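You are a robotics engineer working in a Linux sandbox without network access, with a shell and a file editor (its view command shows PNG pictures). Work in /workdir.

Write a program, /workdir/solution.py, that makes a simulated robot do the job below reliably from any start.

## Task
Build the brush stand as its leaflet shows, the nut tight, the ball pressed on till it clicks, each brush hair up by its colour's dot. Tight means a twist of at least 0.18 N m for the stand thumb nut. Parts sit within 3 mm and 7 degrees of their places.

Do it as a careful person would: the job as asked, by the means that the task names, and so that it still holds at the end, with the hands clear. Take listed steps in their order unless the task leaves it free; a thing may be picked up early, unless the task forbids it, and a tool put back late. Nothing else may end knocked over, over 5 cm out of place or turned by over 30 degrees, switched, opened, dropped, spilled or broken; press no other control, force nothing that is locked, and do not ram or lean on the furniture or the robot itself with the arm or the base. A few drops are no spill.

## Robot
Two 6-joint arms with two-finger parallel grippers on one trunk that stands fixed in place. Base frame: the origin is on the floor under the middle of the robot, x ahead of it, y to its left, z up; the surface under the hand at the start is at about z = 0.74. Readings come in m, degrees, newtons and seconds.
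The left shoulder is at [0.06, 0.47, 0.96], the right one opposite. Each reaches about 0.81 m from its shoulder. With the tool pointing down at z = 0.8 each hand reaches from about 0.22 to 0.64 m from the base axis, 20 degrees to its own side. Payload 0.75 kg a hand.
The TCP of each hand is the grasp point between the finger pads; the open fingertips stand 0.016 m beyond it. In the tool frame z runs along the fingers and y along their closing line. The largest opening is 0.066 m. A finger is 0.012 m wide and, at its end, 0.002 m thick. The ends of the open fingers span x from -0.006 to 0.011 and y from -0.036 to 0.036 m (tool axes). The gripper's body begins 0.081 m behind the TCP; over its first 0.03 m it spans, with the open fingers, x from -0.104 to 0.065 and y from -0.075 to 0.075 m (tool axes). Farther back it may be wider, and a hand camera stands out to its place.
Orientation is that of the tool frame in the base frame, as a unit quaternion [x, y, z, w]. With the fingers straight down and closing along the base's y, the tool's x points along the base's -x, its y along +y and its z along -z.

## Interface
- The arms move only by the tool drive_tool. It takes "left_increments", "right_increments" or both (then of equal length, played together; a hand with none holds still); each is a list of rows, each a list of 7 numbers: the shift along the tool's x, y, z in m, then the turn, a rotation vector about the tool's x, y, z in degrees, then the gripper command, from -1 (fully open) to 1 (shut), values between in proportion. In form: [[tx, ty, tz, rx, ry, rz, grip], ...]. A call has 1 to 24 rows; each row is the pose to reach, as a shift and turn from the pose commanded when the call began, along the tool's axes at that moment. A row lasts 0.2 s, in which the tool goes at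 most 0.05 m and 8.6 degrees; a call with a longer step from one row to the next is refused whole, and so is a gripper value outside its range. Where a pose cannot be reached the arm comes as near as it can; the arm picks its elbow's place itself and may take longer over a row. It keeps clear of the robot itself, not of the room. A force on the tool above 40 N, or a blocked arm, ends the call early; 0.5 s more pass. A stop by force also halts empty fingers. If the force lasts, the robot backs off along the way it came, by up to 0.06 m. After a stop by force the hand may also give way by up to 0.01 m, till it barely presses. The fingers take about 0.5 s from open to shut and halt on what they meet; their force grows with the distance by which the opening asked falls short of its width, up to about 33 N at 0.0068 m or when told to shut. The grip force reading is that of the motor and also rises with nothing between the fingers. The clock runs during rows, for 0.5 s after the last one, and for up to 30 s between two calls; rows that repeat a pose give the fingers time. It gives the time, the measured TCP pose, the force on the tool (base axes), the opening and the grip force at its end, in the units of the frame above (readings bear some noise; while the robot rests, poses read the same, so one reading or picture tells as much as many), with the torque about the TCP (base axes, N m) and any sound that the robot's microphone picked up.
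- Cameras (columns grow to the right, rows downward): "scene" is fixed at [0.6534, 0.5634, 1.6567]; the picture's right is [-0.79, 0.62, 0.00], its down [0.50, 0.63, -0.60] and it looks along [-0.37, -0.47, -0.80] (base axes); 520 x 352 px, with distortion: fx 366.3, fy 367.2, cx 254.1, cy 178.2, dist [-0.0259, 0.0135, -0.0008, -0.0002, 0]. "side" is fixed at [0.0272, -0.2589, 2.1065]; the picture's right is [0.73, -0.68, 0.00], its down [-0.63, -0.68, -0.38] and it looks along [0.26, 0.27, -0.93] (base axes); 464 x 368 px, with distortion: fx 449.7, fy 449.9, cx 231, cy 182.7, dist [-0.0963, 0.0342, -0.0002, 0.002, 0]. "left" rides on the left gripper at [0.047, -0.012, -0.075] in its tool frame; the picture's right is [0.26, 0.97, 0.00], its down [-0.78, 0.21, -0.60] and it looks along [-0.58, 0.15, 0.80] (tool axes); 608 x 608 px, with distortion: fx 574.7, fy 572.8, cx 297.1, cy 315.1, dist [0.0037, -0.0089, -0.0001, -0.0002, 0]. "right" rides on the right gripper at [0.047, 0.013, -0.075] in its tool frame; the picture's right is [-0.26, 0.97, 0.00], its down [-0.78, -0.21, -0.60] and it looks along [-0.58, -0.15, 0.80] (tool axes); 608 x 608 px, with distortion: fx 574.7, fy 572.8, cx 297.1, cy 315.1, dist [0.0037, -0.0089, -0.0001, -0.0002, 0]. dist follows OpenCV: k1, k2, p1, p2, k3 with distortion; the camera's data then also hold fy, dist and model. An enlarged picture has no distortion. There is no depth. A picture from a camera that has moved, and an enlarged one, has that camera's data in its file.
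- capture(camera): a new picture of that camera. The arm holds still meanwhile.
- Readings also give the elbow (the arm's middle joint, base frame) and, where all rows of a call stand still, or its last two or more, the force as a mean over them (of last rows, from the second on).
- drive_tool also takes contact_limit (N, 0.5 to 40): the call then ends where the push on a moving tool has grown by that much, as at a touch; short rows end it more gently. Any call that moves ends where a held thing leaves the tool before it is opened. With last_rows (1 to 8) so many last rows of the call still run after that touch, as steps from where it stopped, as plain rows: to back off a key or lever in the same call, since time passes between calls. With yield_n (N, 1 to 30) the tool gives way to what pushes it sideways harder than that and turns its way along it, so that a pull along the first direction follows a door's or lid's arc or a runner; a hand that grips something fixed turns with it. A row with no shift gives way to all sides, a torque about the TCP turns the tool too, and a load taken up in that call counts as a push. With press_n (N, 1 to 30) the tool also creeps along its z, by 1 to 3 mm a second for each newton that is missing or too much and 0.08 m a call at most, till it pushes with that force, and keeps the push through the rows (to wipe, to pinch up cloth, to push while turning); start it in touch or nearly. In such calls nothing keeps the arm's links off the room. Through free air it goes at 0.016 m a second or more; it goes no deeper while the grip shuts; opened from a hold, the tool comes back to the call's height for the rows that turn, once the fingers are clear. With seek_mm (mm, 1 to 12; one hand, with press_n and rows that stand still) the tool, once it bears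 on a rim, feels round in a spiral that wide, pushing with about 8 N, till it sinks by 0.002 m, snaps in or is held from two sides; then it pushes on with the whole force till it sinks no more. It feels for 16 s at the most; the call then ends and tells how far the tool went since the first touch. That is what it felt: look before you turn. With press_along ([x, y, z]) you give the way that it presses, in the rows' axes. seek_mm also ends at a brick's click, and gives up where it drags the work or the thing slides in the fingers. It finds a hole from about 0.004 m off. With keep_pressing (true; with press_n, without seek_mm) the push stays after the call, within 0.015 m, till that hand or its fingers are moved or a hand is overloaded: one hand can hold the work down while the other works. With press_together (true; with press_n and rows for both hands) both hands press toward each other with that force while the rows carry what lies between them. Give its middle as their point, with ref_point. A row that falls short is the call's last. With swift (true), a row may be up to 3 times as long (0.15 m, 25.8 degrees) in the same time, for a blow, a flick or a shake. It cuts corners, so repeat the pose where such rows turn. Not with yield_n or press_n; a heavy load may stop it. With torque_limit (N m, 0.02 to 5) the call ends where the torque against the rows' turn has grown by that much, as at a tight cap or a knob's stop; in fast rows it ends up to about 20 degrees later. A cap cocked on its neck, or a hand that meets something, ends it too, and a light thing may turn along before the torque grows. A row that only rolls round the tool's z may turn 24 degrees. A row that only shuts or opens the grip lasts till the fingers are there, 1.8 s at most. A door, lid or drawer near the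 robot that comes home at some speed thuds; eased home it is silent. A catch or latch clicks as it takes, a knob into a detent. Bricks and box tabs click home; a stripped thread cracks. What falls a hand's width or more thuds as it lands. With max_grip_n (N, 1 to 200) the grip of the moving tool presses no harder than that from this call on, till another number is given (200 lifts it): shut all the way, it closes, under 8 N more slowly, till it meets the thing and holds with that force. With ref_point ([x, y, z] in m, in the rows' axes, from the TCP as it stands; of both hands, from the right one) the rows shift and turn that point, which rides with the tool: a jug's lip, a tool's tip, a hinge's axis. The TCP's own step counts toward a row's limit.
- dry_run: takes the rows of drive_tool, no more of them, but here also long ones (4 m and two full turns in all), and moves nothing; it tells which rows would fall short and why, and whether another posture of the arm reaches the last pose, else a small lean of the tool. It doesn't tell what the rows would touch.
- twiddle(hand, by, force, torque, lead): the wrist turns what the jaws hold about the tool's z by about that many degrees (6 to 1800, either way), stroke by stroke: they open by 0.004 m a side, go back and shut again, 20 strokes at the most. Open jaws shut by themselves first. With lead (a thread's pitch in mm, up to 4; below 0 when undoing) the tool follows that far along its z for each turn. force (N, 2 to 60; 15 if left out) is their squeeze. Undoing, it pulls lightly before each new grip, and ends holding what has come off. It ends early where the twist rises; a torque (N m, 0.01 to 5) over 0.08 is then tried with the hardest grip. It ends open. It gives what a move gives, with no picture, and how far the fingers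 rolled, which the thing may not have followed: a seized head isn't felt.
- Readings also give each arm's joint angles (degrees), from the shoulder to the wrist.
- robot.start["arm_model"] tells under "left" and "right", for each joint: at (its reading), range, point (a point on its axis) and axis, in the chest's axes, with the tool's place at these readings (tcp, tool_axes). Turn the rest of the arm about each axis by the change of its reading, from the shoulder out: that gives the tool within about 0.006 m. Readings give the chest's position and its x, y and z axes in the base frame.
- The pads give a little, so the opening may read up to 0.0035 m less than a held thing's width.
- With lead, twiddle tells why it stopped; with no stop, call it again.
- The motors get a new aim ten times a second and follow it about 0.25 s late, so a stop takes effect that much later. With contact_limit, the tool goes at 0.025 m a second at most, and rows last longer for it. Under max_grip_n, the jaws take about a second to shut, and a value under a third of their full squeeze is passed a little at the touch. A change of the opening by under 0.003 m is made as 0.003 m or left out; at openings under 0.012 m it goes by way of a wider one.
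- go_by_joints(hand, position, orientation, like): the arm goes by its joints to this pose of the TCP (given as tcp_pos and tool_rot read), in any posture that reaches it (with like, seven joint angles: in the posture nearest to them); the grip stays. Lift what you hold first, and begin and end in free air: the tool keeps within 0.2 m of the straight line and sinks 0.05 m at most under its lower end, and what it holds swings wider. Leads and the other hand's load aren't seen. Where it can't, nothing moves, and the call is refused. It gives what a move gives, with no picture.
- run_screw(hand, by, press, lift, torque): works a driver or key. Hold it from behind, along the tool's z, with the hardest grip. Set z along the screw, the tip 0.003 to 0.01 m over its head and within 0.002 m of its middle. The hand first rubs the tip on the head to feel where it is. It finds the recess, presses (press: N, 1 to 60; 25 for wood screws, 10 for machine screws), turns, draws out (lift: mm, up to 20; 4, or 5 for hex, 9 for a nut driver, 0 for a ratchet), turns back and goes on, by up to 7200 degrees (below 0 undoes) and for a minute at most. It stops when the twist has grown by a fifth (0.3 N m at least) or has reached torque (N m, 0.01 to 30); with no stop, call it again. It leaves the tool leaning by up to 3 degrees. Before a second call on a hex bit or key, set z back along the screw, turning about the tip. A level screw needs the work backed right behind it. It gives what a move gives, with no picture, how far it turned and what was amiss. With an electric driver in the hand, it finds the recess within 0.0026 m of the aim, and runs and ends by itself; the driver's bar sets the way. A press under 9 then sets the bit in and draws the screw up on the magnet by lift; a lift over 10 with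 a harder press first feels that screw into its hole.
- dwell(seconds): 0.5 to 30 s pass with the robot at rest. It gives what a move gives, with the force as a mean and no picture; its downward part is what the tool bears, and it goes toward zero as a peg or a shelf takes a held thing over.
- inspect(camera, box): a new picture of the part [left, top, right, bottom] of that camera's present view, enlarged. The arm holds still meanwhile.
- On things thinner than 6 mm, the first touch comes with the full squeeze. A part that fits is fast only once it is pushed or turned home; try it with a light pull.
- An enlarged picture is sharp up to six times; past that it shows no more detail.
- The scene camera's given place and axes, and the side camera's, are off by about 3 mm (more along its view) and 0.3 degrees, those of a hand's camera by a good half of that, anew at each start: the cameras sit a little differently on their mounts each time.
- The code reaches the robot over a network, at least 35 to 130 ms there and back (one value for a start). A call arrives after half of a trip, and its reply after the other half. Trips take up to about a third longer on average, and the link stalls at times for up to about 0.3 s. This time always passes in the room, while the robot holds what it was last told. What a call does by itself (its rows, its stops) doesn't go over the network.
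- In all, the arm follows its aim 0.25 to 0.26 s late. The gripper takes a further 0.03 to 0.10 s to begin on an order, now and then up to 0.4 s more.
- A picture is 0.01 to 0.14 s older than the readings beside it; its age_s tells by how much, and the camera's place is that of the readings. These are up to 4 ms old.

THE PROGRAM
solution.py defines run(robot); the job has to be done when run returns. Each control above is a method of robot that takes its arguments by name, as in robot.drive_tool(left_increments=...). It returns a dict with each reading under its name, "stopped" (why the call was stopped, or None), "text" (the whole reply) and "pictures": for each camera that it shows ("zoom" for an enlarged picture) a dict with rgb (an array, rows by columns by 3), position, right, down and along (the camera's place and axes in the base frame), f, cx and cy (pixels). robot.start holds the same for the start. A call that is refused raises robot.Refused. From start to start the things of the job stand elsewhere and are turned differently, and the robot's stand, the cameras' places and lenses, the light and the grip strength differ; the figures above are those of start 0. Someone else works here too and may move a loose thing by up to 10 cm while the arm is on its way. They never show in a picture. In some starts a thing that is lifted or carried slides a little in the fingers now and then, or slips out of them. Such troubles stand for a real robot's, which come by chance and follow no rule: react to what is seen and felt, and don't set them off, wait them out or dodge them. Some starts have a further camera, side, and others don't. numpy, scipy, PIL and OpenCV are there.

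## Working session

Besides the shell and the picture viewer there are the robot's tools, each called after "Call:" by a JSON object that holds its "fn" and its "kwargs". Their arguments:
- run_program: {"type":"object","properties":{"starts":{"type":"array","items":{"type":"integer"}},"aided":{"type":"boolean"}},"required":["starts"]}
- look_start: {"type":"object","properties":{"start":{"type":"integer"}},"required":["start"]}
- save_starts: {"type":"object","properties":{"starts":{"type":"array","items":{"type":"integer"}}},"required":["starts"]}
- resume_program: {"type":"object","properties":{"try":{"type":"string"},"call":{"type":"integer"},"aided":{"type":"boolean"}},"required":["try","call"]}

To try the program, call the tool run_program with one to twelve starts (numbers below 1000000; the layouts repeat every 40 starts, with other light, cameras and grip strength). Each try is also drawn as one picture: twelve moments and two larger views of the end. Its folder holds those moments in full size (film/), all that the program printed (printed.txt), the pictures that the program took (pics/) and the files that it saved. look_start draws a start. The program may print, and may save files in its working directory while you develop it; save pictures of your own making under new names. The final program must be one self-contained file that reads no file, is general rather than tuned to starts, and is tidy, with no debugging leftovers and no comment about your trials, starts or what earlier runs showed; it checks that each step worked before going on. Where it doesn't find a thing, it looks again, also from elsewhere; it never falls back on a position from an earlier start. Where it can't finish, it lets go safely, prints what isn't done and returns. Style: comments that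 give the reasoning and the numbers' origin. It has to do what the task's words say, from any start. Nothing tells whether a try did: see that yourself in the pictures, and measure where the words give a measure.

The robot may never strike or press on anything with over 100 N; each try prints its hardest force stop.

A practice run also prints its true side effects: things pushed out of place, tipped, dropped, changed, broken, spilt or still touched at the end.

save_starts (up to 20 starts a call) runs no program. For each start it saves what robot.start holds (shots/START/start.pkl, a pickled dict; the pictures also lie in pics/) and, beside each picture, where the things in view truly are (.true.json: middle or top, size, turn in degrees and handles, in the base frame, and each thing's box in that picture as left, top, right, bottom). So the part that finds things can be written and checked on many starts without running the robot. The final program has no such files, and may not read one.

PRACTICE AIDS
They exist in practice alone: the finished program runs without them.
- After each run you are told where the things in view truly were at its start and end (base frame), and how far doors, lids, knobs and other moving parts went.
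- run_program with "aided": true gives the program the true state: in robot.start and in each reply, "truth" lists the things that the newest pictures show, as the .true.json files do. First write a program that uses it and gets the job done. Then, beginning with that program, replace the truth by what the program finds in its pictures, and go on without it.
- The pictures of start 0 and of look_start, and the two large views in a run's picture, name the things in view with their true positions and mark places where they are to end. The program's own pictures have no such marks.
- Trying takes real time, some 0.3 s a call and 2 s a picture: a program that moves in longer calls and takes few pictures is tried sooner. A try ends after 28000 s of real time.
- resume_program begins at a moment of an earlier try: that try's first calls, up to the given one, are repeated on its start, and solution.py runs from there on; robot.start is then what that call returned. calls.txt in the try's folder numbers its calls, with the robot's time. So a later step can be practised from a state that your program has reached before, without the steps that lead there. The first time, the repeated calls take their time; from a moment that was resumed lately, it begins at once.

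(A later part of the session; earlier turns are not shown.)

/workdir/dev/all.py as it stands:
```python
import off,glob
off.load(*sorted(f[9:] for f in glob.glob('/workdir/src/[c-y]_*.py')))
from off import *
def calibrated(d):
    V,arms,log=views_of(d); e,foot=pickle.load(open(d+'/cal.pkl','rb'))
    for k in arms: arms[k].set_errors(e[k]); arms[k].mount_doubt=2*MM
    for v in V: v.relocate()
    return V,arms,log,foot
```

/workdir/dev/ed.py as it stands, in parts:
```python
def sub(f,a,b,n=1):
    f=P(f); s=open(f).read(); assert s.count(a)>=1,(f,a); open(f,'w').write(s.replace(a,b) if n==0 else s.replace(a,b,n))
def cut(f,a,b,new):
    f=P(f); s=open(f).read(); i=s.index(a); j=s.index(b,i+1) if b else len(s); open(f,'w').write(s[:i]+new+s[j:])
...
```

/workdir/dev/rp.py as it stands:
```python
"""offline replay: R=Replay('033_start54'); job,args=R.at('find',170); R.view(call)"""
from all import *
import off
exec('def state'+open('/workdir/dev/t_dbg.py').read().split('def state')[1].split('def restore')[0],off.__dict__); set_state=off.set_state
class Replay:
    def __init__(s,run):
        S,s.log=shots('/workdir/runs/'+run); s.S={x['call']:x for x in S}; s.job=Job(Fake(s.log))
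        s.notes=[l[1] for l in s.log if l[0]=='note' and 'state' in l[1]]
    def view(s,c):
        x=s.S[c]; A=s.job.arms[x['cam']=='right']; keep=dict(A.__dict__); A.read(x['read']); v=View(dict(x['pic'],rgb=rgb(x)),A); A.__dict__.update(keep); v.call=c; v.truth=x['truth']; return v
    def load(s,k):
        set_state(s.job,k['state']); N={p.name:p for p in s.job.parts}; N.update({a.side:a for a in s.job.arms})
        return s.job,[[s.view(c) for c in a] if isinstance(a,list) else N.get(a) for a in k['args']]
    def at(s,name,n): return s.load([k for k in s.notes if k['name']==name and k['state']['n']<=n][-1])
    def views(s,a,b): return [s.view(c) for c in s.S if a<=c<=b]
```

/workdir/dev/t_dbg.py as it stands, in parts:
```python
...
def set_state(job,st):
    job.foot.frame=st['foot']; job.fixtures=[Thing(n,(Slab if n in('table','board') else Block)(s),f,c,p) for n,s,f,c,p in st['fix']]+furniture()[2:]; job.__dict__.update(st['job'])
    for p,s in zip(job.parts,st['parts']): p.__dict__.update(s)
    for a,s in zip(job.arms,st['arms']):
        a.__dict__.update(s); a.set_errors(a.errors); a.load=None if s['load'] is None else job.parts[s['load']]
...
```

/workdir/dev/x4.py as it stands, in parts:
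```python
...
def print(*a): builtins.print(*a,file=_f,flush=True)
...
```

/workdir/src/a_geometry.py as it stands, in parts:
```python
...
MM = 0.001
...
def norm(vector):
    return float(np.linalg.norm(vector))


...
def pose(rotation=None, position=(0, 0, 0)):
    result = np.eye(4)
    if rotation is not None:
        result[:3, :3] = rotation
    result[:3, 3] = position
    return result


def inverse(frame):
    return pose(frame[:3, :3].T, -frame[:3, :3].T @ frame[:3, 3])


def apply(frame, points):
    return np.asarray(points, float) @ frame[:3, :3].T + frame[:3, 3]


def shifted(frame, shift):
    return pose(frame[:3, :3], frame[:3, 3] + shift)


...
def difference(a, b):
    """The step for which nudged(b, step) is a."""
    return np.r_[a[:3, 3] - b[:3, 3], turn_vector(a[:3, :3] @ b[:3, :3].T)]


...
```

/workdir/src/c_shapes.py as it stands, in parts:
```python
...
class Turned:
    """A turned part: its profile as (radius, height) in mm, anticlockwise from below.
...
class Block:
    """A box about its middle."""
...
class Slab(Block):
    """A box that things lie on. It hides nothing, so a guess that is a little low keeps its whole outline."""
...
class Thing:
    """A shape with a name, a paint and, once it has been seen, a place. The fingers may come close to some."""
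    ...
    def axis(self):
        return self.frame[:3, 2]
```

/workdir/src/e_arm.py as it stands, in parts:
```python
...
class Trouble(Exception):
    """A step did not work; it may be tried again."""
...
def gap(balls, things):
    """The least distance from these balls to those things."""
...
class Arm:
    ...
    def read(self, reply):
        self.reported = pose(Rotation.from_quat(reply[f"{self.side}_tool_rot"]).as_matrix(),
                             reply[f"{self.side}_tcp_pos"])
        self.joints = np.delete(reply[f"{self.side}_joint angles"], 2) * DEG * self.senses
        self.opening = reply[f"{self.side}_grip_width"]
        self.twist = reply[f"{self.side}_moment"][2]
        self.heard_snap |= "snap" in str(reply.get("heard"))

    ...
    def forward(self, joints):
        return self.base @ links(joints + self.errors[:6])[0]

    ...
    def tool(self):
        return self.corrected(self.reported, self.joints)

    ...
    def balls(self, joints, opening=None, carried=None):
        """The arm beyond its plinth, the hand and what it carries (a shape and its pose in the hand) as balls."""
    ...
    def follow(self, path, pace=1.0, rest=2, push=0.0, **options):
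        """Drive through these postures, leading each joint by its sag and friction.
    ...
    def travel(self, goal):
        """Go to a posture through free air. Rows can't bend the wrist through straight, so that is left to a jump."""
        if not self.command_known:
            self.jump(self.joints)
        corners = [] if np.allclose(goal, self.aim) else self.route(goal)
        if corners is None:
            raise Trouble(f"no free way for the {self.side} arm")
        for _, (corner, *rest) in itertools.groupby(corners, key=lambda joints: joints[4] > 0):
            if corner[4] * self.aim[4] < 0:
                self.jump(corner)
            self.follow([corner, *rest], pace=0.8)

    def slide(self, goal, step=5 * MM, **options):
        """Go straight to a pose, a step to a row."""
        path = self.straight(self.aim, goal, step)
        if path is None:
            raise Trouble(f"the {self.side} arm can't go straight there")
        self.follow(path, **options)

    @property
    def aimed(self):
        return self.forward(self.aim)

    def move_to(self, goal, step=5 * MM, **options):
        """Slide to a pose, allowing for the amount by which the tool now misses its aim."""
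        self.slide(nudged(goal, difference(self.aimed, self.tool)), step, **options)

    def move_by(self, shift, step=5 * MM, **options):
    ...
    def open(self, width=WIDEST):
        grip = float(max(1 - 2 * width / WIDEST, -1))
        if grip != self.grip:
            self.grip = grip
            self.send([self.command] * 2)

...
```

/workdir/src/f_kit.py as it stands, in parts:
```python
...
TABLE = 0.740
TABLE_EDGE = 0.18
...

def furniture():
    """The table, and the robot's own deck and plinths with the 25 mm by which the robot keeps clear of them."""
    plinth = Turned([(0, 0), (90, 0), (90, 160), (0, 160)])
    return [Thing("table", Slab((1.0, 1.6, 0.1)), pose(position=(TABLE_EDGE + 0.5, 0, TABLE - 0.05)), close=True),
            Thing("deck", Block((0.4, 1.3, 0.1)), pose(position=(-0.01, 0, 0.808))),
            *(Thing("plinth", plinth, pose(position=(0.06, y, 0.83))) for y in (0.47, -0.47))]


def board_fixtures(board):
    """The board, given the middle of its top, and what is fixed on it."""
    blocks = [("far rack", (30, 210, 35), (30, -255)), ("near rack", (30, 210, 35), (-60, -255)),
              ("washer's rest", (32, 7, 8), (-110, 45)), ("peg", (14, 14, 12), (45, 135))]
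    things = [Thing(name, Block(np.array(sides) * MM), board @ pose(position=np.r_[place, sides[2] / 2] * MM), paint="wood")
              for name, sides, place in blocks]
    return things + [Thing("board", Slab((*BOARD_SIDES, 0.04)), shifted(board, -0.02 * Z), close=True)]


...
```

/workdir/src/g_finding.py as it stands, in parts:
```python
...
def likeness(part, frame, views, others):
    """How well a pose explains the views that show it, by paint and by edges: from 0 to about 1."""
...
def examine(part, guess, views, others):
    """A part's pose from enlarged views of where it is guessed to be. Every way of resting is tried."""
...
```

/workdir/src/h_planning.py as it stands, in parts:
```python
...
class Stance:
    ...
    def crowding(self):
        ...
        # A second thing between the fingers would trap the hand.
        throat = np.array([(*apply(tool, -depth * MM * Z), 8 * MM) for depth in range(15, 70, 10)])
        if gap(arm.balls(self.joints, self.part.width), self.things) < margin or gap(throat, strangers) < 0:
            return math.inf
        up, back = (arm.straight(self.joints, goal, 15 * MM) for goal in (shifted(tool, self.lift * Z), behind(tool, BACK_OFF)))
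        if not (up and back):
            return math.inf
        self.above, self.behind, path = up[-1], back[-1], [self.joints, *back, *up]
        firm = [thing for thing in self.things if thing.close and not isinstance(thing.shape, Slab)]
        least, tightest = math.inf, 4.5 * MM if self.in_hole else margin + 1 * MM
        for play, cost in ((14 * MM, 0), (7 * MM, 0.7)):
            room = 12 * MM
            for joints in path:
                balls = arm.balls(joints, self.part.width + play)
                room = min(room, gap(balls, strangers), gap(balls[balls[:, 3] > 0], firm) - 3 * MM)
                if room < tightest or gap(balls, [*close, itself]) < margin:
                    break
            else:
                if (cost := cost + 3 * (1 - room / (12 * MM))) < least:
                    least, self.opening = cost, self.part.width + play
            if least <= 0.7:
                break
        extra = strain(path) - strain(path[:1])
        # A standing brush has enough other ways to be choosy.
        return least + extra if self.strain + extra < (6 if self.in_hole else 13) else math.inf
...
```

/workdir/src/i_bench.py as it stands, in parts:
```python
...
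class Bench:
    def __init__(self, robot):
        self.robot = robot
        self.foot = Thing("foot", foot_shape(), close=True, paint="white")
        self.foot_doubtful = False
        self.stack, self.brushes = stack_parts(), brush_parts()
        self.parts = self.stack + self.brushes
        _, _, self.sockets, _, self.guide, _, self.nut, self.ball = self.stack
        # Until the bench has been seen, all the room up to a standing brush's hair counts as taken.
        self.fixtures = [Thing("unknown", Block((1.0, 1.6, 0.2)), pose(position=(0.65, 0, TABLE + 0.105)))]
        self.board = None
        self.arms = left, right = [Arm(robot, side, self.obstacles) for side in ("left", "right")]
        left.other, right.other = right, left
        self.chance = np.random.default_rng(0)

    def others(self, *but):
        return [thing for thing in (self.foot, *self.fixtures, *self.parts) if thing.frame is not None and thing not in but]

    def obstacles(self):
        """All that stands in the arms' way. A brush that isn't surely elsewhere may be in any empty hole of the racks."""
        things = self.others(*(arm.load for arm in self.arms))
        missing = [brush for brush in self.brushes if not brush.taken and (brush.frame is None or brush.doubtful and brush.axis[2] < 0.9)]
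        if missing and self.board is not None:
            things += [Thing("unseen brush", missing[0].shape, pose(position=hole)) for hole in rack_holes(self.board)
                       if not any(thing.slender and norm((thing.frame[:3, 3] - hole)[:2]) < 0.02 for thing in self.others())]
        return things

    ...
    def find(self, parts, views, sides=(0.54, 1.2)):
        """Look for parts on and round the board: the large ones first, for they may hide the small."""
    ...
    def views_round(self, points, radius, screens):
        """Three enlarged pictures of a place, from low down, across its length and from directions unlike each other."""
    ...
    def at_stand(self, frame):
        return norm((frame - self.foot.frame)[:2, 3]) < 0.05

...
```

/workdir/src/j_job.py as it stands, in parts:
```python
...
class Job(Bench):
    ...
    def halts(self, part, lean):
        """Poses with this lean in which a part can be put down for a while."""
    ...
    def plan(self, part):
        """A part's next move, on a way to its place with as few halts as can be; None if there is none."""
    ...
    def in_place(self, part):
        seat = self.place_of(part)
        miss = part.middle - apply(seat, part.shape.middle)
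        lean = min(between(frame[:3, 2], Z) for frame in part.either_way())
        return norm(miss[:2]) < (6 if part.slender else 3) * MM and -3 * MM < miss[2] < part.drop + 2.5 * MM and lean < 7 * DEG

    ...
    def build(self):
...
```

```bash
cd /workdir && cat > /tmp/a.py <<'E'
from rp import *
for run,rng,at in (('052_start185',[89,91,92,94,110,112,113],90),('048_start140',range(86,98),89),('052_start185',range(950,961),953),('052_start186',range(87,97),89),('052_start189',range(868,876),869)):
    R=Replay(run); job,_=R.at('measure',at); A=job.arms[1]
    calls=[l for l in R.log if l[0]!='note']
    T={t['name']:t for l in calls[:at] for t in l[2].get('truth') or ()}
    print(run,[(k[:6],t['size'],t['centre'][2]) for k,t in T.items() if 'handled' in k] if at==90 else '')
    for n in rng:
        l=calls[n]; r=l[2]
        if 'right_tcp_pos' not in r: continue
        A.read(r); b=A.balls(A.joints)
        g=sorted((round(gap(b,[t])*1e3,1),t.name[:5],(apply(inverse(A.tool)@t.frame,0.19*Z)*1e3).round().tolist()) for t in job.obstacles() if t.slender)[:3]
        print(n,r['right_wrist_force'],A.tool[2,:3].round(2),g)
E
./py /tmp/a.py | sed 's/np.float64//g'
```

```text
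052_start185 [('red-ha', [0.01, 0.01, 0.19], 0.847), ('orange', [0.01, 0.01, 0.19], 0.847), ('yellow', [0.01, 0.01, 0.19], 0.847), ('green-', [0.01, 0.01, 0.19], 0.847), ('blue-h', [0.01, 0.01, 0.19], 0.847), ('purple', [0.013, 0.01, 0.19], 0.847), ('black-', [0.011, 0.011, 0.19], 0.847), ('white-', [0.01, 0.01, 0.19], 0.847)]
89 [-14.8, -10.0, 5.9] [ 0.03 -0.   -1.  ] [((3.4), 'purpl', [-35.0, 19.0, -115.0]), ((4.9), 'green', [50.0, -10.0, -113.0]), ((5.0), 'black', [33.0, -61.0, -109.0])]
91 [-3.3, -3.5, 8.0] [ 0.03 -0.01 -1.  ] [((2.1), 'purpl', [-36.0, 18.0, -115.0]), ((4.3), 'black', [32.0, -63.0, -109.0]), ((6.4), 'green', [50.0, -11.0, -113.0])]
92 [4.3, 5.0, 31.8] [-0.01  0.04 -1.  ] [((-5.0), 'purpl', [-37.0, 11.0, -116.0]), ((6.7), 'black', [33.0, -67.0, -116.0]), ((10.8), 'green', [49.0, -14.0, -118.0])]
94 [-1.7, -2.0, 2.4] [-0.01  0.04 -1.  ] [((-4.5), 'purpl', [-38.0, 11.0, -115.0]), ((6.8), 'black', [33.0, -67.0, -117.0]), ((10.8), 'green', [49.0, -15.0, -119.0])]
110 [0.9, 1.1, 26.1] [ 0.09 -0.06 -0.99] [((-1.7), 'purpl', [51.0, -1.0, -89.0]), ((7.0), 'red b', [43.0, 53.0, -93.0]), ((8.2), 'green', [-37.0, -15.0, -97.0])]
112 [6.3, 4.6, 26.6] [ 0.09 -0.06 -0.99] [((-1.9), 'purpl', [51.0, -1.0, -89.0]), ((6.9), 'green', [-38.0, -14.0, -98.0]), ((10.0), 'red b', [43.0, 53.0, -93.0])]
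113 [3.7, 3.5, 3.5] [ 0.13 -0.09 -0.99] [((-5.5), 'purpl', [48.0, 5.0, -87.0]), ((3.9), 'green', [-40.0, -10.0, -98.0]), ((11.8), 'red b', [40.0, 58.0, -93.0])]
048_start140 
86 [-12.5, -8.6, -2.7] [-0.26  0.   -0.97] [((19.7), 'red b', [9.0, -20.0, 35.0]), ((43.2), 'purpl', [-31.0, 11.0, 46.0]), ((54.5), 'white', [55.0, -50.0, 24.0])]
87 [0.0, 0.4, 2.5] [-0.56 -0.01 -0.83] [((4.6), 'purpl', [-1.0, -40.0, -157.0]), ((26.7), 'green', [69.0, -12.0, -205.0]), ((33.9), 'red b', [12.0, -89.0, -166.0])]
88 [0.0, -0.6, 2.0] [-0.56 -0.01 -0.83] [((4.6), 'purpl', [-1.0, -40.0, -157.0]), ((26.7), 'green', [69.0, -12.0, -205.0]), ((33.9), 'red b', [12.0, -89.0, -166.0])]
90 [3.6, 4.2, 3.8] [-0.56 -0.02 -0.83] [((3.6), 'purpl', [-3.0, -39.0, -159.0]), ((24.5), 'green', [67.0, -11.0, -206.0]), ((32.8), 'red b', [10.0, -88.0, -168.0])]
91 [-15.8, -15.2, 3.5] [-0.56 -0.01 -0.83] [((1.3), 'purpl', [-1.0, -36.0, -190.0]), ((9.4), 'green', [69.0, -5.0, -237.0]), ((18.5), 'black', [86.0, -58.0, -247.0])]
93 [-15.7, -14.2, 9.2] [-0.58 -0.   -0.81] [((2.4), 'purpl', [6.0, -35.0, -197.0]), ((10.6), 'green', [73.0, 2.0, -244.0]), ((15.3), 'black', [92.0, -50.0, -256.0])]
94 [-11.1, -7.9, 7.5] [-0.58 -0.   -0.82] [((2.5), 'purpl', [6.0, -34.0, -197.0]), ((10.6), 'green', [73.0, 2.0, -244.0]), ((15.3), 'black', [92.0, -49.0, -257.0])]
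95 [-14.5, -12.8, 8.6] [-0.57 -0.   -0.82] [((0.1), 'purpl', [7.0, -32.0, -198.0]), ((11.9), 'green', [74.0, 4.0, -245.0]), ((14.1), 'black', [93.0, -47.0, -257.0])]
96 [-14.3, -12.9, 8.8] [-0.57 -0.   -0.82] [((0.1), 'purpl', [7.0, -32.0, -198.0]), ((11.9), 'green', [74.0, 4.0, -245.0]), ((14.1), 'black', [93.0, -47.0, -257.0])]
97 [-15.4, -13.3, 8.8] [-0.57 -0.   -0.82] [((0.1), 'purpl', [7.0, -32.0, -198.0]), ((11.9), 'green', [74.0, 4.0, -245.0]), ((14.1), 'black', [93.0, -47.0, -257.0])]
052_start185 
950 [-6.8, -6.2, 0.1] [-0.26 -0.   -0.96] [((34.5), 'black', [-49.0, -29.0, -6.0]), ((36.6), 'orang', [-16.0, -75.0, -18.0]), ((67.8), 'green', [-81.0, 15.0, -1.0])]
951 [-15.8, -11.6, -5.6] [ 0.04 -0.06 -1.  ] [((24.6), 'black', [-3.0, 47.0, 29.0]), ((34.4), 'green', [-25.0, -3.0, 27.0]), (1000.0, 'blue ', [39.0, 144.0, 22.0])]
952 [0.9, 0.6, 5.1] [ 0. -0. -1.] [((-1.8), 'green', [-37.0, -16.0, -126.0]), ((6.2), 'red b', [37.0, 58.0, -126.0]), ((11.9), 'black', [-50.0, 37.0, -123.0])]
954 [-4.0, -1.4, 2.9] [-0. -0. -1.] [((-1.3), 'green', [-38.0, -17.0, -128.0]), ((8.9), 'red b', [37.0, 58.0, -128.0]), ((10.3), 'black', [-51.0, 36.0, -124.0])]
955 [0.8, 1.0, 2.4] [-0. -0. -1.] [((-0.8), 'green', [-38.0, -17.0, -158.0]), ((7.5), 'black', [-51.0, 36.0, -154.0]), ((7.6), 'red b', [37.0, 58.0, -157.0])]
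957 [7.5, 5.4, 6.4] [ 0.    0.01 -1.  ] [((-2.0), 'green', [-37.0, -15.0, -175.0]), ((8.4), 'red b', [41.0, 55.0, -173.0]), ((9.9), 'black', [-47.0, 38.0, -171.0])]
958 [-13.8, -10.5, 4.5] [-0.    0.01 -1.  ] [((-2.0), 'green', [-37.0, -16.0, -175.0]), ((8.2), 'red b', [41.0, 54.0, -173.0]), ((10.2), 'black', [-47.0, 38.0, -171.0])]
959 [-13.3, -10.2, 3.8] [-0.  0. -1.] [((-2.4), 'green', [-37.0, -16.0, -175.0]), ((10.4), 'black', [-47.0, 38.0, -171.0]), ((11.2), 'red b', [41.0, 54.0, -174.0])]
960 [2.0, 1.6, -6.7] [-0.    0.01 -1.  ] [((-1.6), 'green', [-39.0, -16.0, -145.0]), ((10.4), 'black', [-48.0, 38.0, -141.0]), ((11.0), 'red b', [40.0, 53.0, -144.0])]
052_start186 
87 [3.4, 1.2, 4.7] [-0.08 -0.03 -1.  ] [((15.5), 'red b', [38.0, 47.0, -31.0]), ((27.5), 'green', [-42.0, -20.0, -22.0]), ((30.2), 'purpl', [47.0, -7.0, -30.0])]
88 [2.9, 1.7, 3.6] [-0.07 -0.04 -1.  ] [((3.6), 'purpl', [45.0, -7.0, -127.0]), ((3.7), 'red b', [36.0, 46.0, -129.0]), ((3.8), 'green', [-44.0, -21.0, -119.0])]
90 [4.1, 1.7, 3.2] [-0.07 -0.04 -1.  ] [((2.1), 'purpl', [46.0, -7.0, -129.0]), ((2.9), 'green', [-43.0, -20.0, -121.0]), ((7.6), 'red b', [37.0, 47.0, -130.0])]
91 [2.5, 1.2, 4.1] [-0.07 -0.03 -1.  ] [((-0.0), 'purpl', [46.0, -6.0, -158.0]), ((1.9), 'green', [-42.0, -20.0, -151.0]), ((6.2), 'black', [-52.0, 34.0, -153.0])]
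93 [3.0, 1.5, 4.5] [-0.07 -0.03 -1.  ] [((0.6), 'purpl', [46.0, -6.0, -171.0]), ((3.4), 'green', [-42.0, -22.0, -164.0]), ((4.5), 'black', [-53.0, 32.0, -166.0])]
94 [3.4, 1.0, 3.0] [-0.07 -0.03 -1.  ] [((0.9), 'purpl', [46.0, -6.0, -173.0]), ((3.7), 'green', [-42.0, -22.0, -166.0]), ((4.4), 'black', [-53.0, 32.0, -167.0])]
95 [6.1, 3.4, 6.2] [-0.07 -0.02 -1.  ] [((0.2), 'purpl', [47.0, -6.0, -173.0]), ((2.8), 'green', [-42.0, -22.0, -166.0]), ((5.3), 'black', [-53.0, 32.0, -167.0])]
96 [-0.1, -0.8, -7.8] [-0.07 -0.03 -1.  ] [((-0.2), 'purpl', [49.0, -6.0, -143.0]), ((2.7), 'green', [-39.0, -21.0, -136.0]), ((6.1), 'black', [-50.0, 33.0, -137.0])]
052_start189 
868 [-5.8, -7.6, 2.8] [ 0.13 -0.13 -0.98] [((2.5), 'orang', [-40.0, -27.0, -141.0]), ((6.6), 'black', [-45.0, 29.0, -148.0]), ((9.9), 'blue ', [-37.0, -74.0, -135.0])]
870 [8.2, 10.0, -4.6] [ 0.07 -0.11 -0.99] [((-1.9), 'orang', [-51.0, -31.0, -153.0]), ((-0.9), 'black', [-59.0, 25.0, -159.0]), ((15.9), 'blue ', [-46.0, -78.0, -147.0])]
871 [0.4, 2.0, 4.4] [ 0.06 -0.11 -0.99] [((-3.8), 'orang', [-50.0, -31.0, -166.0]), ((0.6), 'black', [-58.0, 25.0, -172.0]), ((15.4), 'blue ', [-44.0, -77.0, -161.0])]
873 [1.5, 2.3, 12.9] [ 0.06 -0.11 -0.99] [((-4.7), 'orang', [-50.0, -31.0, -171.0]), ((1.6), 'black', [-57.0, 25.0, -177.0]), ((14.9), 'blue ', [-44.0, -77.0, -165.0])]
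874 [1.4, 2.3, 3.4] [ 0.06 -0.11 -0.99] [((-5.2), 'orang', [-50.0, -30.0, -174.0]), ((1.8), 'black', [-58.0, 25.0, -180.0]), ((15.2), 'blue ', [-45.0, -77.0, -168.0])]
875 [2.1, 2.1, -7.7] [ 0.06 -0.11 -0.99] [((-3.2), 'black', [-57.0, 25.0, -135.0]), ((2.5), 'orang', [-50.0, -31.0, -129.0]), ((15.5), 'blue ', [-44.0, -77.0, -124.0])]
```

```bash
cd /workdir && cat dev/dry.py; ls dev; cat dev/mc.py | head -40
```

```text
"""dry run of the planning from a logged state: dry.py RUN name call"""
from rp import *
import sys,time
def dry(job):
    def carry(start,end=None):
        p=start.part
        if end is None: p.frame=job.halts(p,0)[0]
        else: p.frame=end.frame
        p.taken=True
        if job.at_stand(p.frame): p.frame=shifted(p.frame,-p.drop*Z)
        print('  carry',p.name,start.arm.side,round(start.grip.slant),'->',p.frame[:3,3].round(3),'HOME' if job.in_place(p) else 'halt','%.1f'%(start.strain+start.crowding),'%.0fs'%time.process_time(),flush=True)
    job.carry=carry; job.locate=lambda p:None; job.locate_stand=job.review=job.recover=job.take_stock=lambda:None
if __name__=='__main__':
    R=Replay(sys.argv[1]); job,a=R.load([k for k in R.notes if k['name']==sys.argv[2] and k['state']['n']>=int(sys.argv[3])][0]); dry(job)
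    if not job.ball.fitted: print(job.persist(job.fit,job.ball))
    job.fit_brushes(); print(job.undone())
all.py
an.py
b1.py
b2.py
b3.py
ballh.py
br1.py
c1.py
c2.py
cal1.py
cal2.py
cal3.py
cal4.py
cal5.py
cases.py
d1.py
d2.py
dims.py
drop.py
dry.py
ed.py
ex1.py
ex2.py
f1.py
f2.py
f3.py
f4.py
foot.py
fr1.py
fr2.py
fr3.py
full.py
g1.py
g2.py
j.py
k1.py
m1.py
mc.py
mc2.py
mc3.py
mem1.py
mem2.py
np1.py
nutset.py
off.py
p1.py
res.py
rp.py
t1.py
t10.py
t11.py
t12.py
t13.py
t14.py
t2.py
t3.py
t4.py
t5.py
t6.py
t7.py
t8.py
t9.py
t_arm0.py
t_arm0b.py
t_dbg.py
t_foot.py
t_log.py
t_truth.py
tab.py
wt.py
x1.py
x2.py
x3.py
x4.py
x5.py
x6.py
x7.py
x_base.py
x_kin.py
"""planning without a robot: job=make(n)"""
from p1 import *
def make(n):
    arms,foot,P=world(n)
    job=Job(arms[0].robot); job.foot.frame=foot.frame; job.board=foot.frame@pose(position=(-.03,0,0))
    job.fixtures=furniture()+board_fixtures(job.board)+true_fixtures(foot.frame)[-1:]
    for p,q in zip(job.parts,P): p.frame=q.frame
    for a in job.arms: a.joints=a.aim=a.reach(pose(tool_axes(0,0),a.shoulder+(.2,0,.12)))
    return job
def upto(job,part):
    for p in job.stack:
        if p is part: break
        p.frame=job.place_of(p); p.fitted=p.close=True
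def scatter(job,p,rng,lean,box):
    p.frame=None; O=job.others()
    while 1:
        spot=ground(job.foot.frame[:3,3]+rng.uniform(*box),O); fr=resting(p.shape,about_z(rng.uniform(0,6.28))@about_y(lean),spot)
        if spot[2]<MAT+.001 and gap(np.pad(apply(fr,p.shape.skin),((0,0),(0,1))),O)>-.0003: p.frame=fr; return
def down(job,a):
    arm,p=a.arm,a.part; h=inverse(a.hold); keep=dict(arm.__dict__); got=[]
    if p is not job.ball: h=centred(p.shape,swing(h[:3,2],h[:3,2]*(1,0,1))@h[:3,:3],apply(h,p.shape.middle)*(1,0,1))
    arm.load,arm.in_hand,arm.joints,arm.reported=p,h,a.joints,arm.nominal(a.joints); arm.other.park=lambda:0; job.place=lambda e,az:got.append(e); job.taken_from=p.frame
    try: job.put_down(arm)
    except Trouble: got=[None]
    arm.__dict__.update(keep); return got[0]
def solve(job,p):
    out=[]
    def do(a,b=None):
        if b is None:
            b=down(job,a); out.append('LAST%.0f/%.0f'%(np.arcsin(a.hold[2,1])/DEG,a.strain+a.crowding))
            if b is None: return out.append('NODOWN')
        q=a.part; q.frame=b.frame; out.append('%s%s%d%s%s>%.0f'%('' if q is p else q.name[:3]+':',a.arm.side[0],a.grip.slant,'s'*a.grip.shallow,'@%.0f'%(a.grip.floor*1e3)*bool(a.grip.floor!=q.floor),between(q.axis,Z)/DEG))
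    for k in range(6):
        if m:=job.plan(p): do(*m)
        else:
            try: m,B=job.blockers(p)
            except Trouble: return out+['FAIL']
            n=len(out); out.append('[%s]'%','.join(b.name[:3] for b in B))
            for b in B:
                if mm:=job.any_move(b,lambda f: not any(s.needs(b,f) for s in m)): b.fitted=False; do(*mm)
```

```bash
cd /workdir && cp -r src src_bak_0730 && cat dev/ed.py && cat > /tmp/e.py <<'E'
from ed import *
cut('f','def furniture():','def board_fixtures','''def furniture():
    """The table, and the robot's own deck."""
    return [Thing("table", Slab((1.0, 1.6, 0.1)), pose(position=(TABLE_EDGE + 0.5, 0, TABLE - 0.05)), close=True),
            Thing("deck", Block((0.35, 1.25, 0.05)), pose(position=(-0.01, 0, 0.808)))]


def robot_margins():
    """The deck and the arms' plinths with the 25 mm by which the robot keeps clear of them."""
    plinth = Turned([(0, 0), (90, 0), (90, 160), (0, 160)])
    return [Thing("deck's margin", Block((0.4, 1.3, 0.1)), pose(position=(-0.01, 0, 0.808))),
            *(Thing("plinth", plinth, pose(position=(0.06, y, 0.83))) for y in (0.47, -0.47))]


''')
sub('i','''        self.board = None
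''','''        self.board, self.margins = None, robot_margins()
''')
sub('i','things = self.others(*(arm.load for arm in self.arms))\n','things = self.others(*(arm.load for arm in self.arms)) + self.margins\n')
E
./py /tmp/e.py; sed -n '/^def furniture/,/^def rack_hole_shape/p' src/f_kit.py; cat dev/mc2.py | head -30; cat dev/mc3.py | head -30
```

```text
def sub(f,a,b,n=1):
    f=P(f); s=open(f).read(); assert s.count(a)>=1,(f,a); open(f,'w').write(s.replace(a,b) if n==0 else s.replace(a,b,n))
def cut(f,a,b,new):
    f=P(f); s=open(f).read(); i=s.index(a); j=s.index(b,i+1) if b else len(s); open(f,'w').write(s[:i]+new+s[j:])
def P(f):
    import glob
    return glob.glob('/workdir/src/%s_*.py'%f)[0] if len(f)==1 else '/workdir/'+f
def furniture():
    """The table, and the robot's own deck."""
    return [Thing("table", Slab((1.0, 1.6, 0.1)), pose(position=(TABLE_EDGE + 0.5, 0, TABLE - 0.05)), close=True),
            Thing("deck", Block((0.35, 1.25, 0.05)), pose(position=(-0.01, 0, 0.808)))]


def robot_margins():
    """The deck and the arms' plinths with the 25 mm by which the robot keeps clear of them."""
    plinth = Turned([(0, 0), (90, 0), (90, 160), (0, 160)])
    return [Thing("deck's margin", Block((0.4, 1.3, 0.1)), pose(position=(-0.01, 0, 0.808))),
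            *(Thing("plinth", plinth, pose(position=(0.06, y, 0.83))) for y in (0.47, -0.47))]


def board_fixtures(board):
    """The board, given the middle of its top, and what is fixed on it."""
    blocks = [("far rack", (30, 210, 35), (30, -255)), ("near rack", (30, 210, 35), (-60, -255)),
              ("washer's rest", (32, 7, 8), (-110, 45)), ("peg", (14, 14, 12), (45, 135))]
    things = [Thing(name, Block(np.array(sides) * MM), board @ pose(position=np.r_[place, sides[2] / 2] * MM), paint="wood")
              for name, sides, place in blocks]
    return things + [Thing("board", Slab((*BOARD_SIDES, 0.04)), shifted(board, -0.02 * Z), close=True)]


def rack_hole_shape():
"""each layout's own parts (and the ball at the sleeves' places)"""
from mc import *
def forward(job,p):
    def handy(frame):
        with job.supposing({o: job.place_of(o) for o in job.stack[:job.stack.index(p)]} | {p: frame}): return len(job.plan(p) or ())==2
    if p in job.stack[3:] and not handy(p.frame) and (m:=job.any_move(p,handy)): p.frame=(m[1] if len(m)>1 else down(job,m[0])).frame; print("  ",len(m),m[0].hold[2,1].round(2),round(m[0].strain+m[0].crowding)); return ['fwd']
    return []
if __name__=='__main__':
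  rng=np.random.default_rng(0)
  for n in eval(sys.argv[1]):
    for i in eval(sys.argv[2]):
        job=make(n); p=job.stack[i]
        if i==7:
            q=max(job.stack[1],job.stack[3],key=lambda q:0 if q.frame is None else min(norm(q.middle-a.shoulder) for a in job.arms)); at=np.array({5:(.683,-.082,0),6:(.639,.065,0)}.get(n,q.middle)); q.frame=None
            p.frame=resting(p.shape,about_z(rng.uniform(0,6.28))@about_y(rng.choice(p.rests)),ground(at,job.others()))
        if p.frame is None: continue
        at=p.middle.round(3); l=between(p.axis,Z)/DEG; t=time.time(); r=forward(job,p); upto(job,p); r+=solve(job,p)
        if len(r)>1+(i==7) or 'FAIL' in r: print(n,p.name[:6],at,'lean %.0f'%l,*r,'%.0fs'%(time.time()-t),flush=True)
"""the brush phase, with routes, without a robot"""
from mc import *
def go(arm,j,log,what):
    t=time.time(); r=arm.route(j); dt=time.time()-t
    if r is None: log.append('NOROUTE:'+what)
    elif dt>4: log.append('slow%.0f:%s'%(dt,what))
    arm.joints=arm.aim=j
def rm(s): return 1e3*min(gap(s.arm.balls(j,s.opening),[t for t in s.things if not t.close]) for j in [s.joints]+[s.joints+(e-s.joints)*k for e in(s.above,s.behind) for k in(.33,.66,1)])
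for n in eval(sys.argv[1]):
    job=make(n); upto(job,None); log=[]; t0=time.time()
    for a in job.arms: a.travel=lambda j,a=a:go(a,j,log,'travel'); a.open=lambda *x,a=a:setattr(a,'opening',x[0] if x else .066)
    def carry(a,b):
        A,p=a.arm,a.part; A.other.park(); A.open(a.opening+.01); go(A,a.behind,log,'in'); A.open(.009); A.joints=a.above; A.load,A.in_hand=p,inverse(a.hold)
        go(A,b.above,log,'carry'); goal=b.frame
        try: job.post_watcher(b,goal[:3,3]+headroom(p,goal,job.obstacles())*Z)
        except Trouble: log.append('NOWATCH')
        A.load=None; A.open(b.opening); A.joints=b.behind; p.frame=shifted(b.frame,-p.drop*Z*(b.frame[2,2]>.9))
        log.append('%s:%s%d%s%s'%(p.name[:3],A.side[0],a.grip.slant,'s'*a.grip.shallow,'' if job.in_place(p) else 'H' if p.axis[2]>.9 else 'LIE')+'!%.0f'%max(a.strain,b.strain)*bool(max(a.strain,b.strain)>4)+'(%.0f,%.0f)'%(rm(a),rm(b))*bool(min(rm(a),rm(b))<6))
    job.carry=carry; job.locate=lambda p:0; job.recover=job.take_stock=job.review=lambda:0
    job.fit_brushes()
    print(n,'%.0fs'%(time.time()-t0),*log,*['LEFT '+b.name for b in job.brushes if not b.fitted],flush=True)
```

```bash
cd /workdir && cat > /tmp/e.py <<'E'
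from ed import *
sub('dev/t_dbg.py',"for n,s,f,c,p in st['fix']]+furniture()[2:]","for n,s,f,c,p in st['fix'] if n!='deck']+furniture()[1:]")
sub('h','''        firm = [thing for thing in self.things if thing.close and not isinstance(thing.shape, Slab)]
''','''        firm = [thing for thing in self.things if thing.close]
''')
sub('h','''                room = min(room, gap(balls, strangers), gap(balls[balls[:, 3] > 0], firm) - 3 * MM)
                if room < tightest or gap(balls, [*close, itself]) < margin:
''','''                # The hand's body strays more than the fingers, which are guided by eye.
                body = balls[balls[:, 3] > 0] + (0, 0, 0, 3 * MM)
                room = min(room, gap(balls, strangers), gap(body, firm))
                if room < tightest or gap(balls, [*close, itself]) < margin or gap(body, strangers) < 0:
''')
sub('e','''            self.follow([corner, *rest], pace=0.8)
''','''            self.follow([corner, *rest], pace=0.8)
            self.check_lag()
''')
sub('e','''        self.follow(path, **options)

    @property
''','''        self.follow(path, **options)
        self.check_lag()

    def check_lag(self):
        """In free air the tool comes to within 7 mm of its aim."""
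        if norm(difference(self.tool, self.aimed)[:3]) > 14 * MM:
            raise Trouble(f"something holds the {self.side} arm back")

    @property
''')
E
./py /tmp/e.py; cat > /tmp/a.py <<'E'
from rp import *
import time
R=Replay('052_start181')
for k in R.notes:
    if k['name']=='find' and k['state']['n']<430:
        k=dict(k,args=[a for a in k['args'] if isinstance(a,list)])
        job,(views,)=R.load(k); p=job.stack[3]
        if k['state']['n']<100: job.find(job.parts,views); keep={q:q.frame for q in job.parts}
        else:
            for q in job.parts:
                if q.frame is None: q.frame=keep[q]
            p.frame=None; job.find([p],views,(.62,1.5))
        print(k['state']['n'],p.frame is not None,[(apply(g,p.shape.middle).round(3),round(likeness(p,g,views,job.others(p)),2)) for g in p.guesses])
job,_=R.at('confirm',325); p=job.stack[3]
for cs in ((324,330,337),(332,337)):
    views=[R.view(c) for c in cs]; [v.balance(job.board) for v in views]
    f=examine(p,p.frame,views,job.others(p)); print(apply(f,p.shape.middle),likeness(p,f,views,job.others(p)))
p.frame=f; p.doubtful=False
from dry import dry
m=job.plan(p); print([(s.grip,s.strain,s.crowding,s.lift) for s in m])
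A=job.arms[0]; A.travel=lambda j:setattr(A,'joints',j); A.other.park=lambda:0; A.open=lambda:0
class V: 
    def __init__(s): s.eye=(A.forward(A.joints)@A.mount)[:3,3]; print('eye',s.eye)
    def balance(s,b): pass
A.look_closely=lambda *a:V()
job.views_round(apply(p.frame, np.outer((0.5, 1.5), p.shape.middle)),.04,job.others(p))
E
./py /tmp/a.py
```

```text
79 True [(array([0.191, 0.381, 0.748]), np.float64(0.75)), (array([0.194, 0.381, 0.743]), np.float64(0.44)), (array([0.196, 0.383, 0.753]), np.float64(0.33)), (array([ 0.355, -0.104,  0.761]), np.float64(0.21))]
282 True [(array([0.192, 0.381, 0.744]), np.float64(0.74)), (array([0.192, 0.381, 0.744]), np.float64(0.74)), (array([0.206, 0.357, 0.733]), np.float64(0.26)), (array([0.196, 0.374, 0.753]), np.float64(0.24))]
322 False [(array([0.189, 0.381, 0.751]), np.float64(0.35)), (array([0.177, 0.091, 0.743]), np.float64(0.34)), (array([0.195, 0.381, 0.756]), np.float64(0.34))]
377 True [(array([0.189, 0.382, 0.756]), np.float64(0.64)), (array([0.189, 0.382, 0.756]), np.float64(0.64)), (array([0.19 , 0.381, 0.761]), np.float64(0.29)), (array([0.183, 0.388, 0.742]), np.float64(0.23)), (array([0.377, 0.041, 0.774]), np.float64(0.22))]
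423 True [(array([0.189, 0.381, 0.752]), np.float64(0.82)), (array([0.189, 0.381, 0.752]), np.float64(0.81)), (array([0.183, 0.388, 0.747]), np.float64(0.52)), (array([0.191, 0.38 , 0.756]), np.float64(0.39)), (array([0.377, 0.032, 0.773]), np.float64(0.28))]
[0.1899 0.3808 0.7512] 0.7596025550040529
[0.1897 0.3808 0.7512] 0.7760483884692897
[(Grip(slant=50, floor=0.019, shallow=True, roll=0), np.float64(0.061605698936228824), np.float64(2.7264047668719513), np.float64(0.13500000000000012)), (Grip(slant=50, floor=0.019, shallow=True, roll=0), np.float64(0.29205474156150346), np.float64(0.029722025616412406), 0.03)]
eye [0.1752 0.6706 0.9642]
eye [0.1773 0.332  1.0266]
eye [0.2507 0.6645 0.9642]
```

```bash
cd /workdir && (timeout 560 ./py dev/mc2.py "range(40)" "[1,3]" > /tmp/o1.txt 2>&1 &  timeout 560 ./py dev/mc2.py "range(40)" "[0,2,4,5,6]" > /tmp/o2.txt 2>&1; timeout 300 ./py dev/mc3.py "range(0,40,5)" > /tmp/o3.txt 2>&1; wait); cat /tmp/o1.txt /tmp/o2.txt /tmp/o3.txt
```

```text
Still running in the background as job /tmp/bash_jobs.1000/a77d7ca61aac (pid 6738).
```

```bash
cat /tmp/o1.txt; echo; cat /tmp/o2.txt; echo; cat /tmp/o3.txt
```

```text
2 long s [0.246 0.091 0.751] lean 90 l-50>0 l25>0 26s
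7 short  [ 0.608 -0.179  0.759] lean 0 r10>0 l48>0 5s
7 long s [ 0.674 -0.115  0.752] lean 90 [pur] FAIL 104s
9 short  [0.27  0.231 0.751] lean 90 l110>90 l55>0 41s
   1 0.16 1
10 long s [0.663 0.083 0.751] lean 90 fwd l45>0 21s
11 short  [0.607 0.167 0.751] lean 90 l50s@0>0 r48>0 10s
12 short  [ 0.608 -0.01   0.747] lean 0 [lon] lon:l30>0 LAST-15/9 l43s@5>0 l48>0 111s
   1 0.05 2
19 long s [0.617 0.026 0.751] lean 90 fwd l55>0 25s
25 long s [ 0.582 -0.06   0.769] lean 0 r-30>0 l35>0 7s
26 short  [ 0.623 -0.102  0.759] lean 0 r30>0 r48>0 3s
28 short  [ 0.598 -0.033  0.759] lean 0 LAST12/8 l53s@5>0 l48>0 21s
   1 0.35 5
31 long s [0.673 0.068 0.751] lean 90 fwd l55>0 29s
36 short  [ 0.509 -0.153  0.759] lean 0 r-20s>0 l42>0 8s


0 23s bla:r55 whi:r45 pur:l55 red:r35 blu:r45 ora:r45 gre:r45 yel:r45
5 36s bla:l65 whi:r30H whi:r65 pur:l65 red:r30H red:r55 blu:r55 ora:r45 gre:r45 yel:r45
10 25s bla:r55 whi:r30H whi:r55 pur:r78 red:r35 blu:r45 ora:r45 gre:r45 yel:r45
15 39s bla:l65 whi:r30H whi:l65 pur:l45 red:r30H red:l55 blu:r55 ora:r55 gre:r55 yel:r55
20 37s bla:l65 whi:r30H whi:r65 pur:l55 red:r30H red:r55 blu:r45 ora:r45 gre:r45 yel:r45
25 31s bla:l78 whi:r30H whi:r65 pur:l65 red:r30H red:r65 blu:r88 ora:r65 gre:r55 yel:r55
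30 21s bla:l45 whi:r65 pur:l45 red:l55 blu:r55 ora:r45 gre:r45 yel:r45
35 16s whi:r35 bla:r45 red:r35 pur:r45 ora:r45 blu:r45 yel:r45 gre:r45
```

```bash
cd /workdir && cat > dev/lay.py <<'E'
"""latest surveyed state of each layout -> /workdir/dev/lay.pkl"""
import glob,pickle,numpy as np,gc
L={}
for f in sorted(glob.glob('/workdir/runs/0[4-9]*_start*/log.pkl')+glob.glob('/workdir/runs/03[3-9]_start*/log.pkl')):
    run=f.split('/')[-2]; log=pickle.load(open(f,'rb'))
    N=[l[1] for l in log if l[0]=='note' and 'state' in l[1]]
    if not N or N[0]['name']!='survey': continue
    k=[k for k in N if k['name'] in('plan','fit')]
    if k: L[int(run.split('start')[1])%40]=(run,k[0]['name'],k[0]['state']['n'],[None if p['frame'] is None else (p['frame'][:2,3]-k[0]['state']['foot'][:2,3]).round(3).tolist() for p in k[0]['state']['parts'][:8]],k[0]['state']['foot'][:2,3].round(3))
    del log,N; gc.collect()
pickle.dump(L,open('/workdir/dev/lay.pkl','wb'))
for n in sorted(L): print(n,L[n][0],L[n][4],'short',L[n][3][1],'long',L[n][3][3],'ball',L[n][3][7])
E
./py dev/lay.py
```

```text
0 046_start120 [0.474 0.04 ] short [0.0, 0.0] long [0.116, 0.212] ball [-0.153, -0.182]
1 049_start161 [ 0.464 -0.042] short [0.0, 0.0] long [0.125, 0.171] ball [-0.149, -0.211]
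2 046_start122 [0.468 0.115] short [0.0, 0.0] long [-0.242, -0.016] ball [0.169, 0.03]
3 047_start123 [0.464 0.012] short [0.0, 0.0] long [0.14, 0.232] ball [-0.185, 0.064]
4 046_start124 [ 0.465 -0.043] short [0.0, 0.0] long [0.111, -0.016] ball [-0.223, 0.048]
5 049_start165 [0.515 0.068] short [0.0, 0.0] long [0.12, 0.153] ball [0.173, -0.147]
6 045_start86 [0.523 0.105] short [0.0, 0.0] long [0.12, 0.16] ball [0.118, -0.04]
7 047_start167 [ 0.515 -0.002] short [0.0, 0.0] long [0.142, -0.107] ball [-0.093, -0.13]
8 046_start128 [0.46  0.152] short [0.0, 0.0] long [0.113, -0.111] ball [-0.149, -0.055]
9 046_start129 [0.474 0.043] short [0.0, 0.0] long [0.03, 0.218] ball [0.148, 0.103]
10 046_start130 [ 0.513 -0.001] short [0.0, 0.0] long [0.134, 0.076] ball [-0.21, 0.11]
11 047_start131 [ 0.475 -0.003] short [0.0, 0.0] long [-0.1, -0.068] ball [-0.171, -0.197]
12 047_start132 [0.463 0.06 ] short [0.0, 0.0] long [0.126, -0.031] ball [0.053, -0.153]
13 047_start133 [0.515 0.04 ] short [0.0, 0.0] long [-0.147, 0.082] ball [-0.184, -0.002]
14 045_start94 [0.57  0.054] short [0.0, 0.0] long [0.074, 0.106] ball [-0.221, -0.095]
15 047_start135 [0.503 0.105] short [0.0, 0.0] long [0.062, 0.179] ball [0.073, -0.207]
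16 047_start136 [0.466 0.102] short [0.0, 0.0] long [-0.186, -0.065] ball [0.095, -0.139]
17 048_start137 [ 0.467 -0.04 ] short [0.0, 0.0] long [0.057, 0.321] ball [-0.179, 0.067]
18 048_start138 [0.465 0.112] short [0.0, 0.0] long [0.119, 0.048] ball [-0.133, -0.219]
19 048_start139 [0.459 0.009] short [0.0, 0.0] long [0.131, 0.017] ball [0.104, -0.163]
20 048_start140 [0.504 0.058] short [0.0, 0.0] long [0.106, 0.065] ball [0.104, -0.105]
21 052_start181 [0.412 0.152] short [0.0, 0.0] long [0.0, 0.0] ball [-0.027, -0.114]
22 048_start142 [0.46  0.017] short [0.0, 0.0] long [0.105, -0.17] ball [-0.216, 0.24]
23 048_start143 [0.552 0.041] short [0.0, 0.0] long [0.057, 0.193] ball [0.066, -0.176]
24 048_start144 [0.468 0.057] short [0.0, 0.0] long [-0.015, 0.328] ball [-0.185, -0.157]
25 052_start185 [0.566 0.062] short [0.0, 0.0] long [0.018, -0.12] ball [-0.039, -0.184]
26 052_start186 [ 0.52  -0.021] short [0.0, 0.0] long [0.054, 0.103] ball [-0.055, -0.181]
27 049_start147 [0.416 0.101] short [0.0, 0.0] long [0.144, -0.05] ball [-0.044, -0.107]
28 052_start188 [0.521 0.144] short [0.0, 0.0] long [-0.246, 0.24] ball [-0.171, -0.131]
29 052_start189 [0.482 0.113] short [0.0, 0.0] long [-0.063, 0.347] ball [-0.206, -0.219]
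30 052_start190 [0.466 0.097] short [0.0, 0.0] long [0.146, 0.055] ball [0.135, -0.019]
31 045_start111 [0.514 0.145] short [0.0, 0.0] long [0.146, -0.074] ball None
32 052_start152 [0.518 0.109] short [0.0, 0.0] long [-0.232, 0.28] ball [-0.041, -0.133]
33 052_start153 [0.465 0.01 ] short [0.0, 0.0] long [-0.137, -0.125] ball [0.03, -0.106]
```

```bash
cd /workdir && cat > /tmp/e.py <<'E'
from ed import *
sub('h',''' or gap(body, strangers) < 0:
''',''' or gap(body, movable) < 0:
''')
sub('h','''        least, tightest = math.inf,''','''        # By the ball's turn the stand can take the brushes, so there is no need to squeeze past them.
        movable = [thing for thing in strangers if thing.slender and self.part.name == "ball"]
        least, tightest = math.inf,''')
E
./py /tmp/e.py; cat > dev/dry2.py <<'E'
"""dry build of the stack from each layout's logged survey"""
from rp import *
import pickle,time,sys
L=pickle.load(open('/workdir/dev/lay.pkl','rb'))
for n in eval(sys.argv[1]):
    R=Replay(L[n][0]); job,_=R.load(dict([k for k in R.notes if k['name'] in('locate','fit')][0],args=[])); out=[]; t=time.time()
    def carry(a,b=None):
        p=a.part; p.frame=job.halts(p,0)[0] if b is None else b.frame; p.taken=True
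        if job.at_stand(p.frame): p.frame=shifted(p.frame,-p.drop*Z)
        g=1e3*min(gap((x:=a.arm.balls(j,a.opening))[x[:,3]>0],[t for t in a.things if t.slender]) for j in [a.joints+(e-a.joints)*k for e in(a.above,a.behind) for k in(0,.33,.66,1)])
        out.append('%s:%s%d%s%s%s'%(p.name[:4],a.arm.side[0],a.grip.slant,'s'*a.grip.shallow,'LAST' if b is None else '' if job.in_place(p) else 'H' if p.axis[2]>.9 else 'LIE','(%.1f)'%g*bool(g<6)))
    job.carry=carry; job.locate=lambda p:None; job.locate_stand=job.review=job.recover=job.take_stock=lambda:None
    job.survey=job.tighten=job.true_up=job.press_ball=lambda:None
    for a in job.arms: a.park=lambda:None
    if len(sys.argv)<3: job.fit_brushes=lambda:None
    if any(p.frame is None for p in job.parts): print(n,'missing'); continue
    job.build(); print(n,'%.0fs'%(time.time()-t),*out,*['LEFT '+p.name for p in job.stack if not p.fitted],flush=True)
E
(timeout 570 ./py dev/dry2.py "[25,5,7,12,15,16,19,11]" > /tmp/o1.txt 2>&1 &  timeout 570 ./py dev/dry2.py "[26,23,29,32,33,18,24,1]" > /tmp/o2.txt 2>&1; wait); cat /tmp/o1.txt /tmp/o2.txt
```

```text
25 287s drip:l50 shor:l48 sock:l40 long:r-30H(2.7) long:l35 guid:l35 wash:l35 thum:l35 purp:l70H ball:r-2sLAST(3.0) ball:l35
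5 114s drip:l50 shor:r42 sock:l32 long:l25 guid:l25 wash:l26 thum:l26 LEFT ball
26 319s drip:l50 shor:r42s(1.0) sock:l40 long:l45 guid:l45 wash:r35 thum:r35 gree:r40H ball:r-1sLAST ball:l45
23 200s drip:l50 shor:r-30H(6.0) shor:l48 sock:l32 long:l35 guid:l35 wash:l35 thum:l35 purp:l70H ball:r27sLAST(3.2) ball:l35
29 30s drip:l50 shor:l48 sock:l32 long:l25 guid:l25 wash:l10 thum:l18 ball:r0sH ball:l10
```

```bash
cd /workdir && cat > /tmp/e.py <<'E'
from ed import *
sub('h',''' or gap(body, movable) < 0:
''',''':
''')
sub('h','''        # By the ball's turn the stand can take the brushes, so there is no need to squeeze past them.
        movable = [thing for thing in strangers if thing.slender and self.part.name == "ball"]
''','')
sub('h','''                # The hand's body strays more than the fingers, which are guided by eye.
                body = balls[balls[:, 3] > 0] + (0, 0, 0, 3 * MM)
                room = min(room, gap(balls, strangers), gap(body, firm))
''','''                room = min(room, gap(balls, strangers), gap(balls[balls[:, 3] > 0], firm) - 3 * MM)
''')
E
./py /tmp/e.py; diff src/h_planning.py src_bak_0730/h_planning.py; (timeout 570 ./py dev/dry2.py "[5,7,12,15,16,19,11]" > /tmp/o1.txt 2>&1 &  timeout 570 ./py dev/dry2.py "[29,32,33,18,24,1,2,9,4,14,28,22]" > /tmp/o2.txt 2>&1; wait); cat /tmp/o1.txt /tmp/o2.txt
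```

```text
95c95
<         firm = [thing for thing in self.things if thing.close]
---
>         firm = [thing for thing in self.things if thing.close and not isinstance(thing.shape, Slab)]
5 112s drip:l50 shor:r42 sock:l32 long:l25 guid:l25 wash:l26 thum:l26 LEFT ball
29 30s drip:l50 shor:l48 sock:l32 long:l25 guid:l25 wash:l10 thum:l18 ball:r0sH ball:l10
32 23s drip:l50 shor:l42s sock:l32 long:l55 guid:l25 wash:l18 thum:l18s ball:l26s
33 29s drip:l50 shor:r42(4.7) sock:l32 long:l35 guid:l25 wash:l26 thum:l26s ball:r0sH ball:l26
18 135s ball:r-7sLAST drip:l50 shor:l42 sock:l32 long:l25 guid:l25 wash:l10 thum:l18s ball:l10
24 16s drip:l50 shor:l30sH shor:l48 sock:l32 long:l25 guid:l25 wash:l18 thum:l18 ball:l18
1 16s drip:r50 shor:r48 sock:l40 long:l35 guid:l35 wash:r18 thum:r45 ball:r10
2 25s drip:l50 shor:l48 sock:l32 long:l55s guid:l25 wash:l10 thum:l18 ball:l26
9 52s drip:l50 shor:l110LIE shor:l55 sock:l32 long:l25 guid:l25 wash:l18 thum:l18 ball:l26s
4 23s drip:l50 shor:l55s sock:l32 long:r25 guid:l35 wash:r18 thum:r18 ball:r26s
14 8s drip:l50 shor:l48 sock:l40 long:l35 guid:l35 wash:l35 thum:l35s ball:l35
28 34s drip:l50 shor:l56sLAST(3.9) shor:l48 sock:l32 long:l55 guid:l25 wash:l10 thum:l18 ball:l10
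22 24s drip:l50 shor:l42s sock:l32 long:r25 guid:l25 wash:l26 thum:l26s ball:l26s
```

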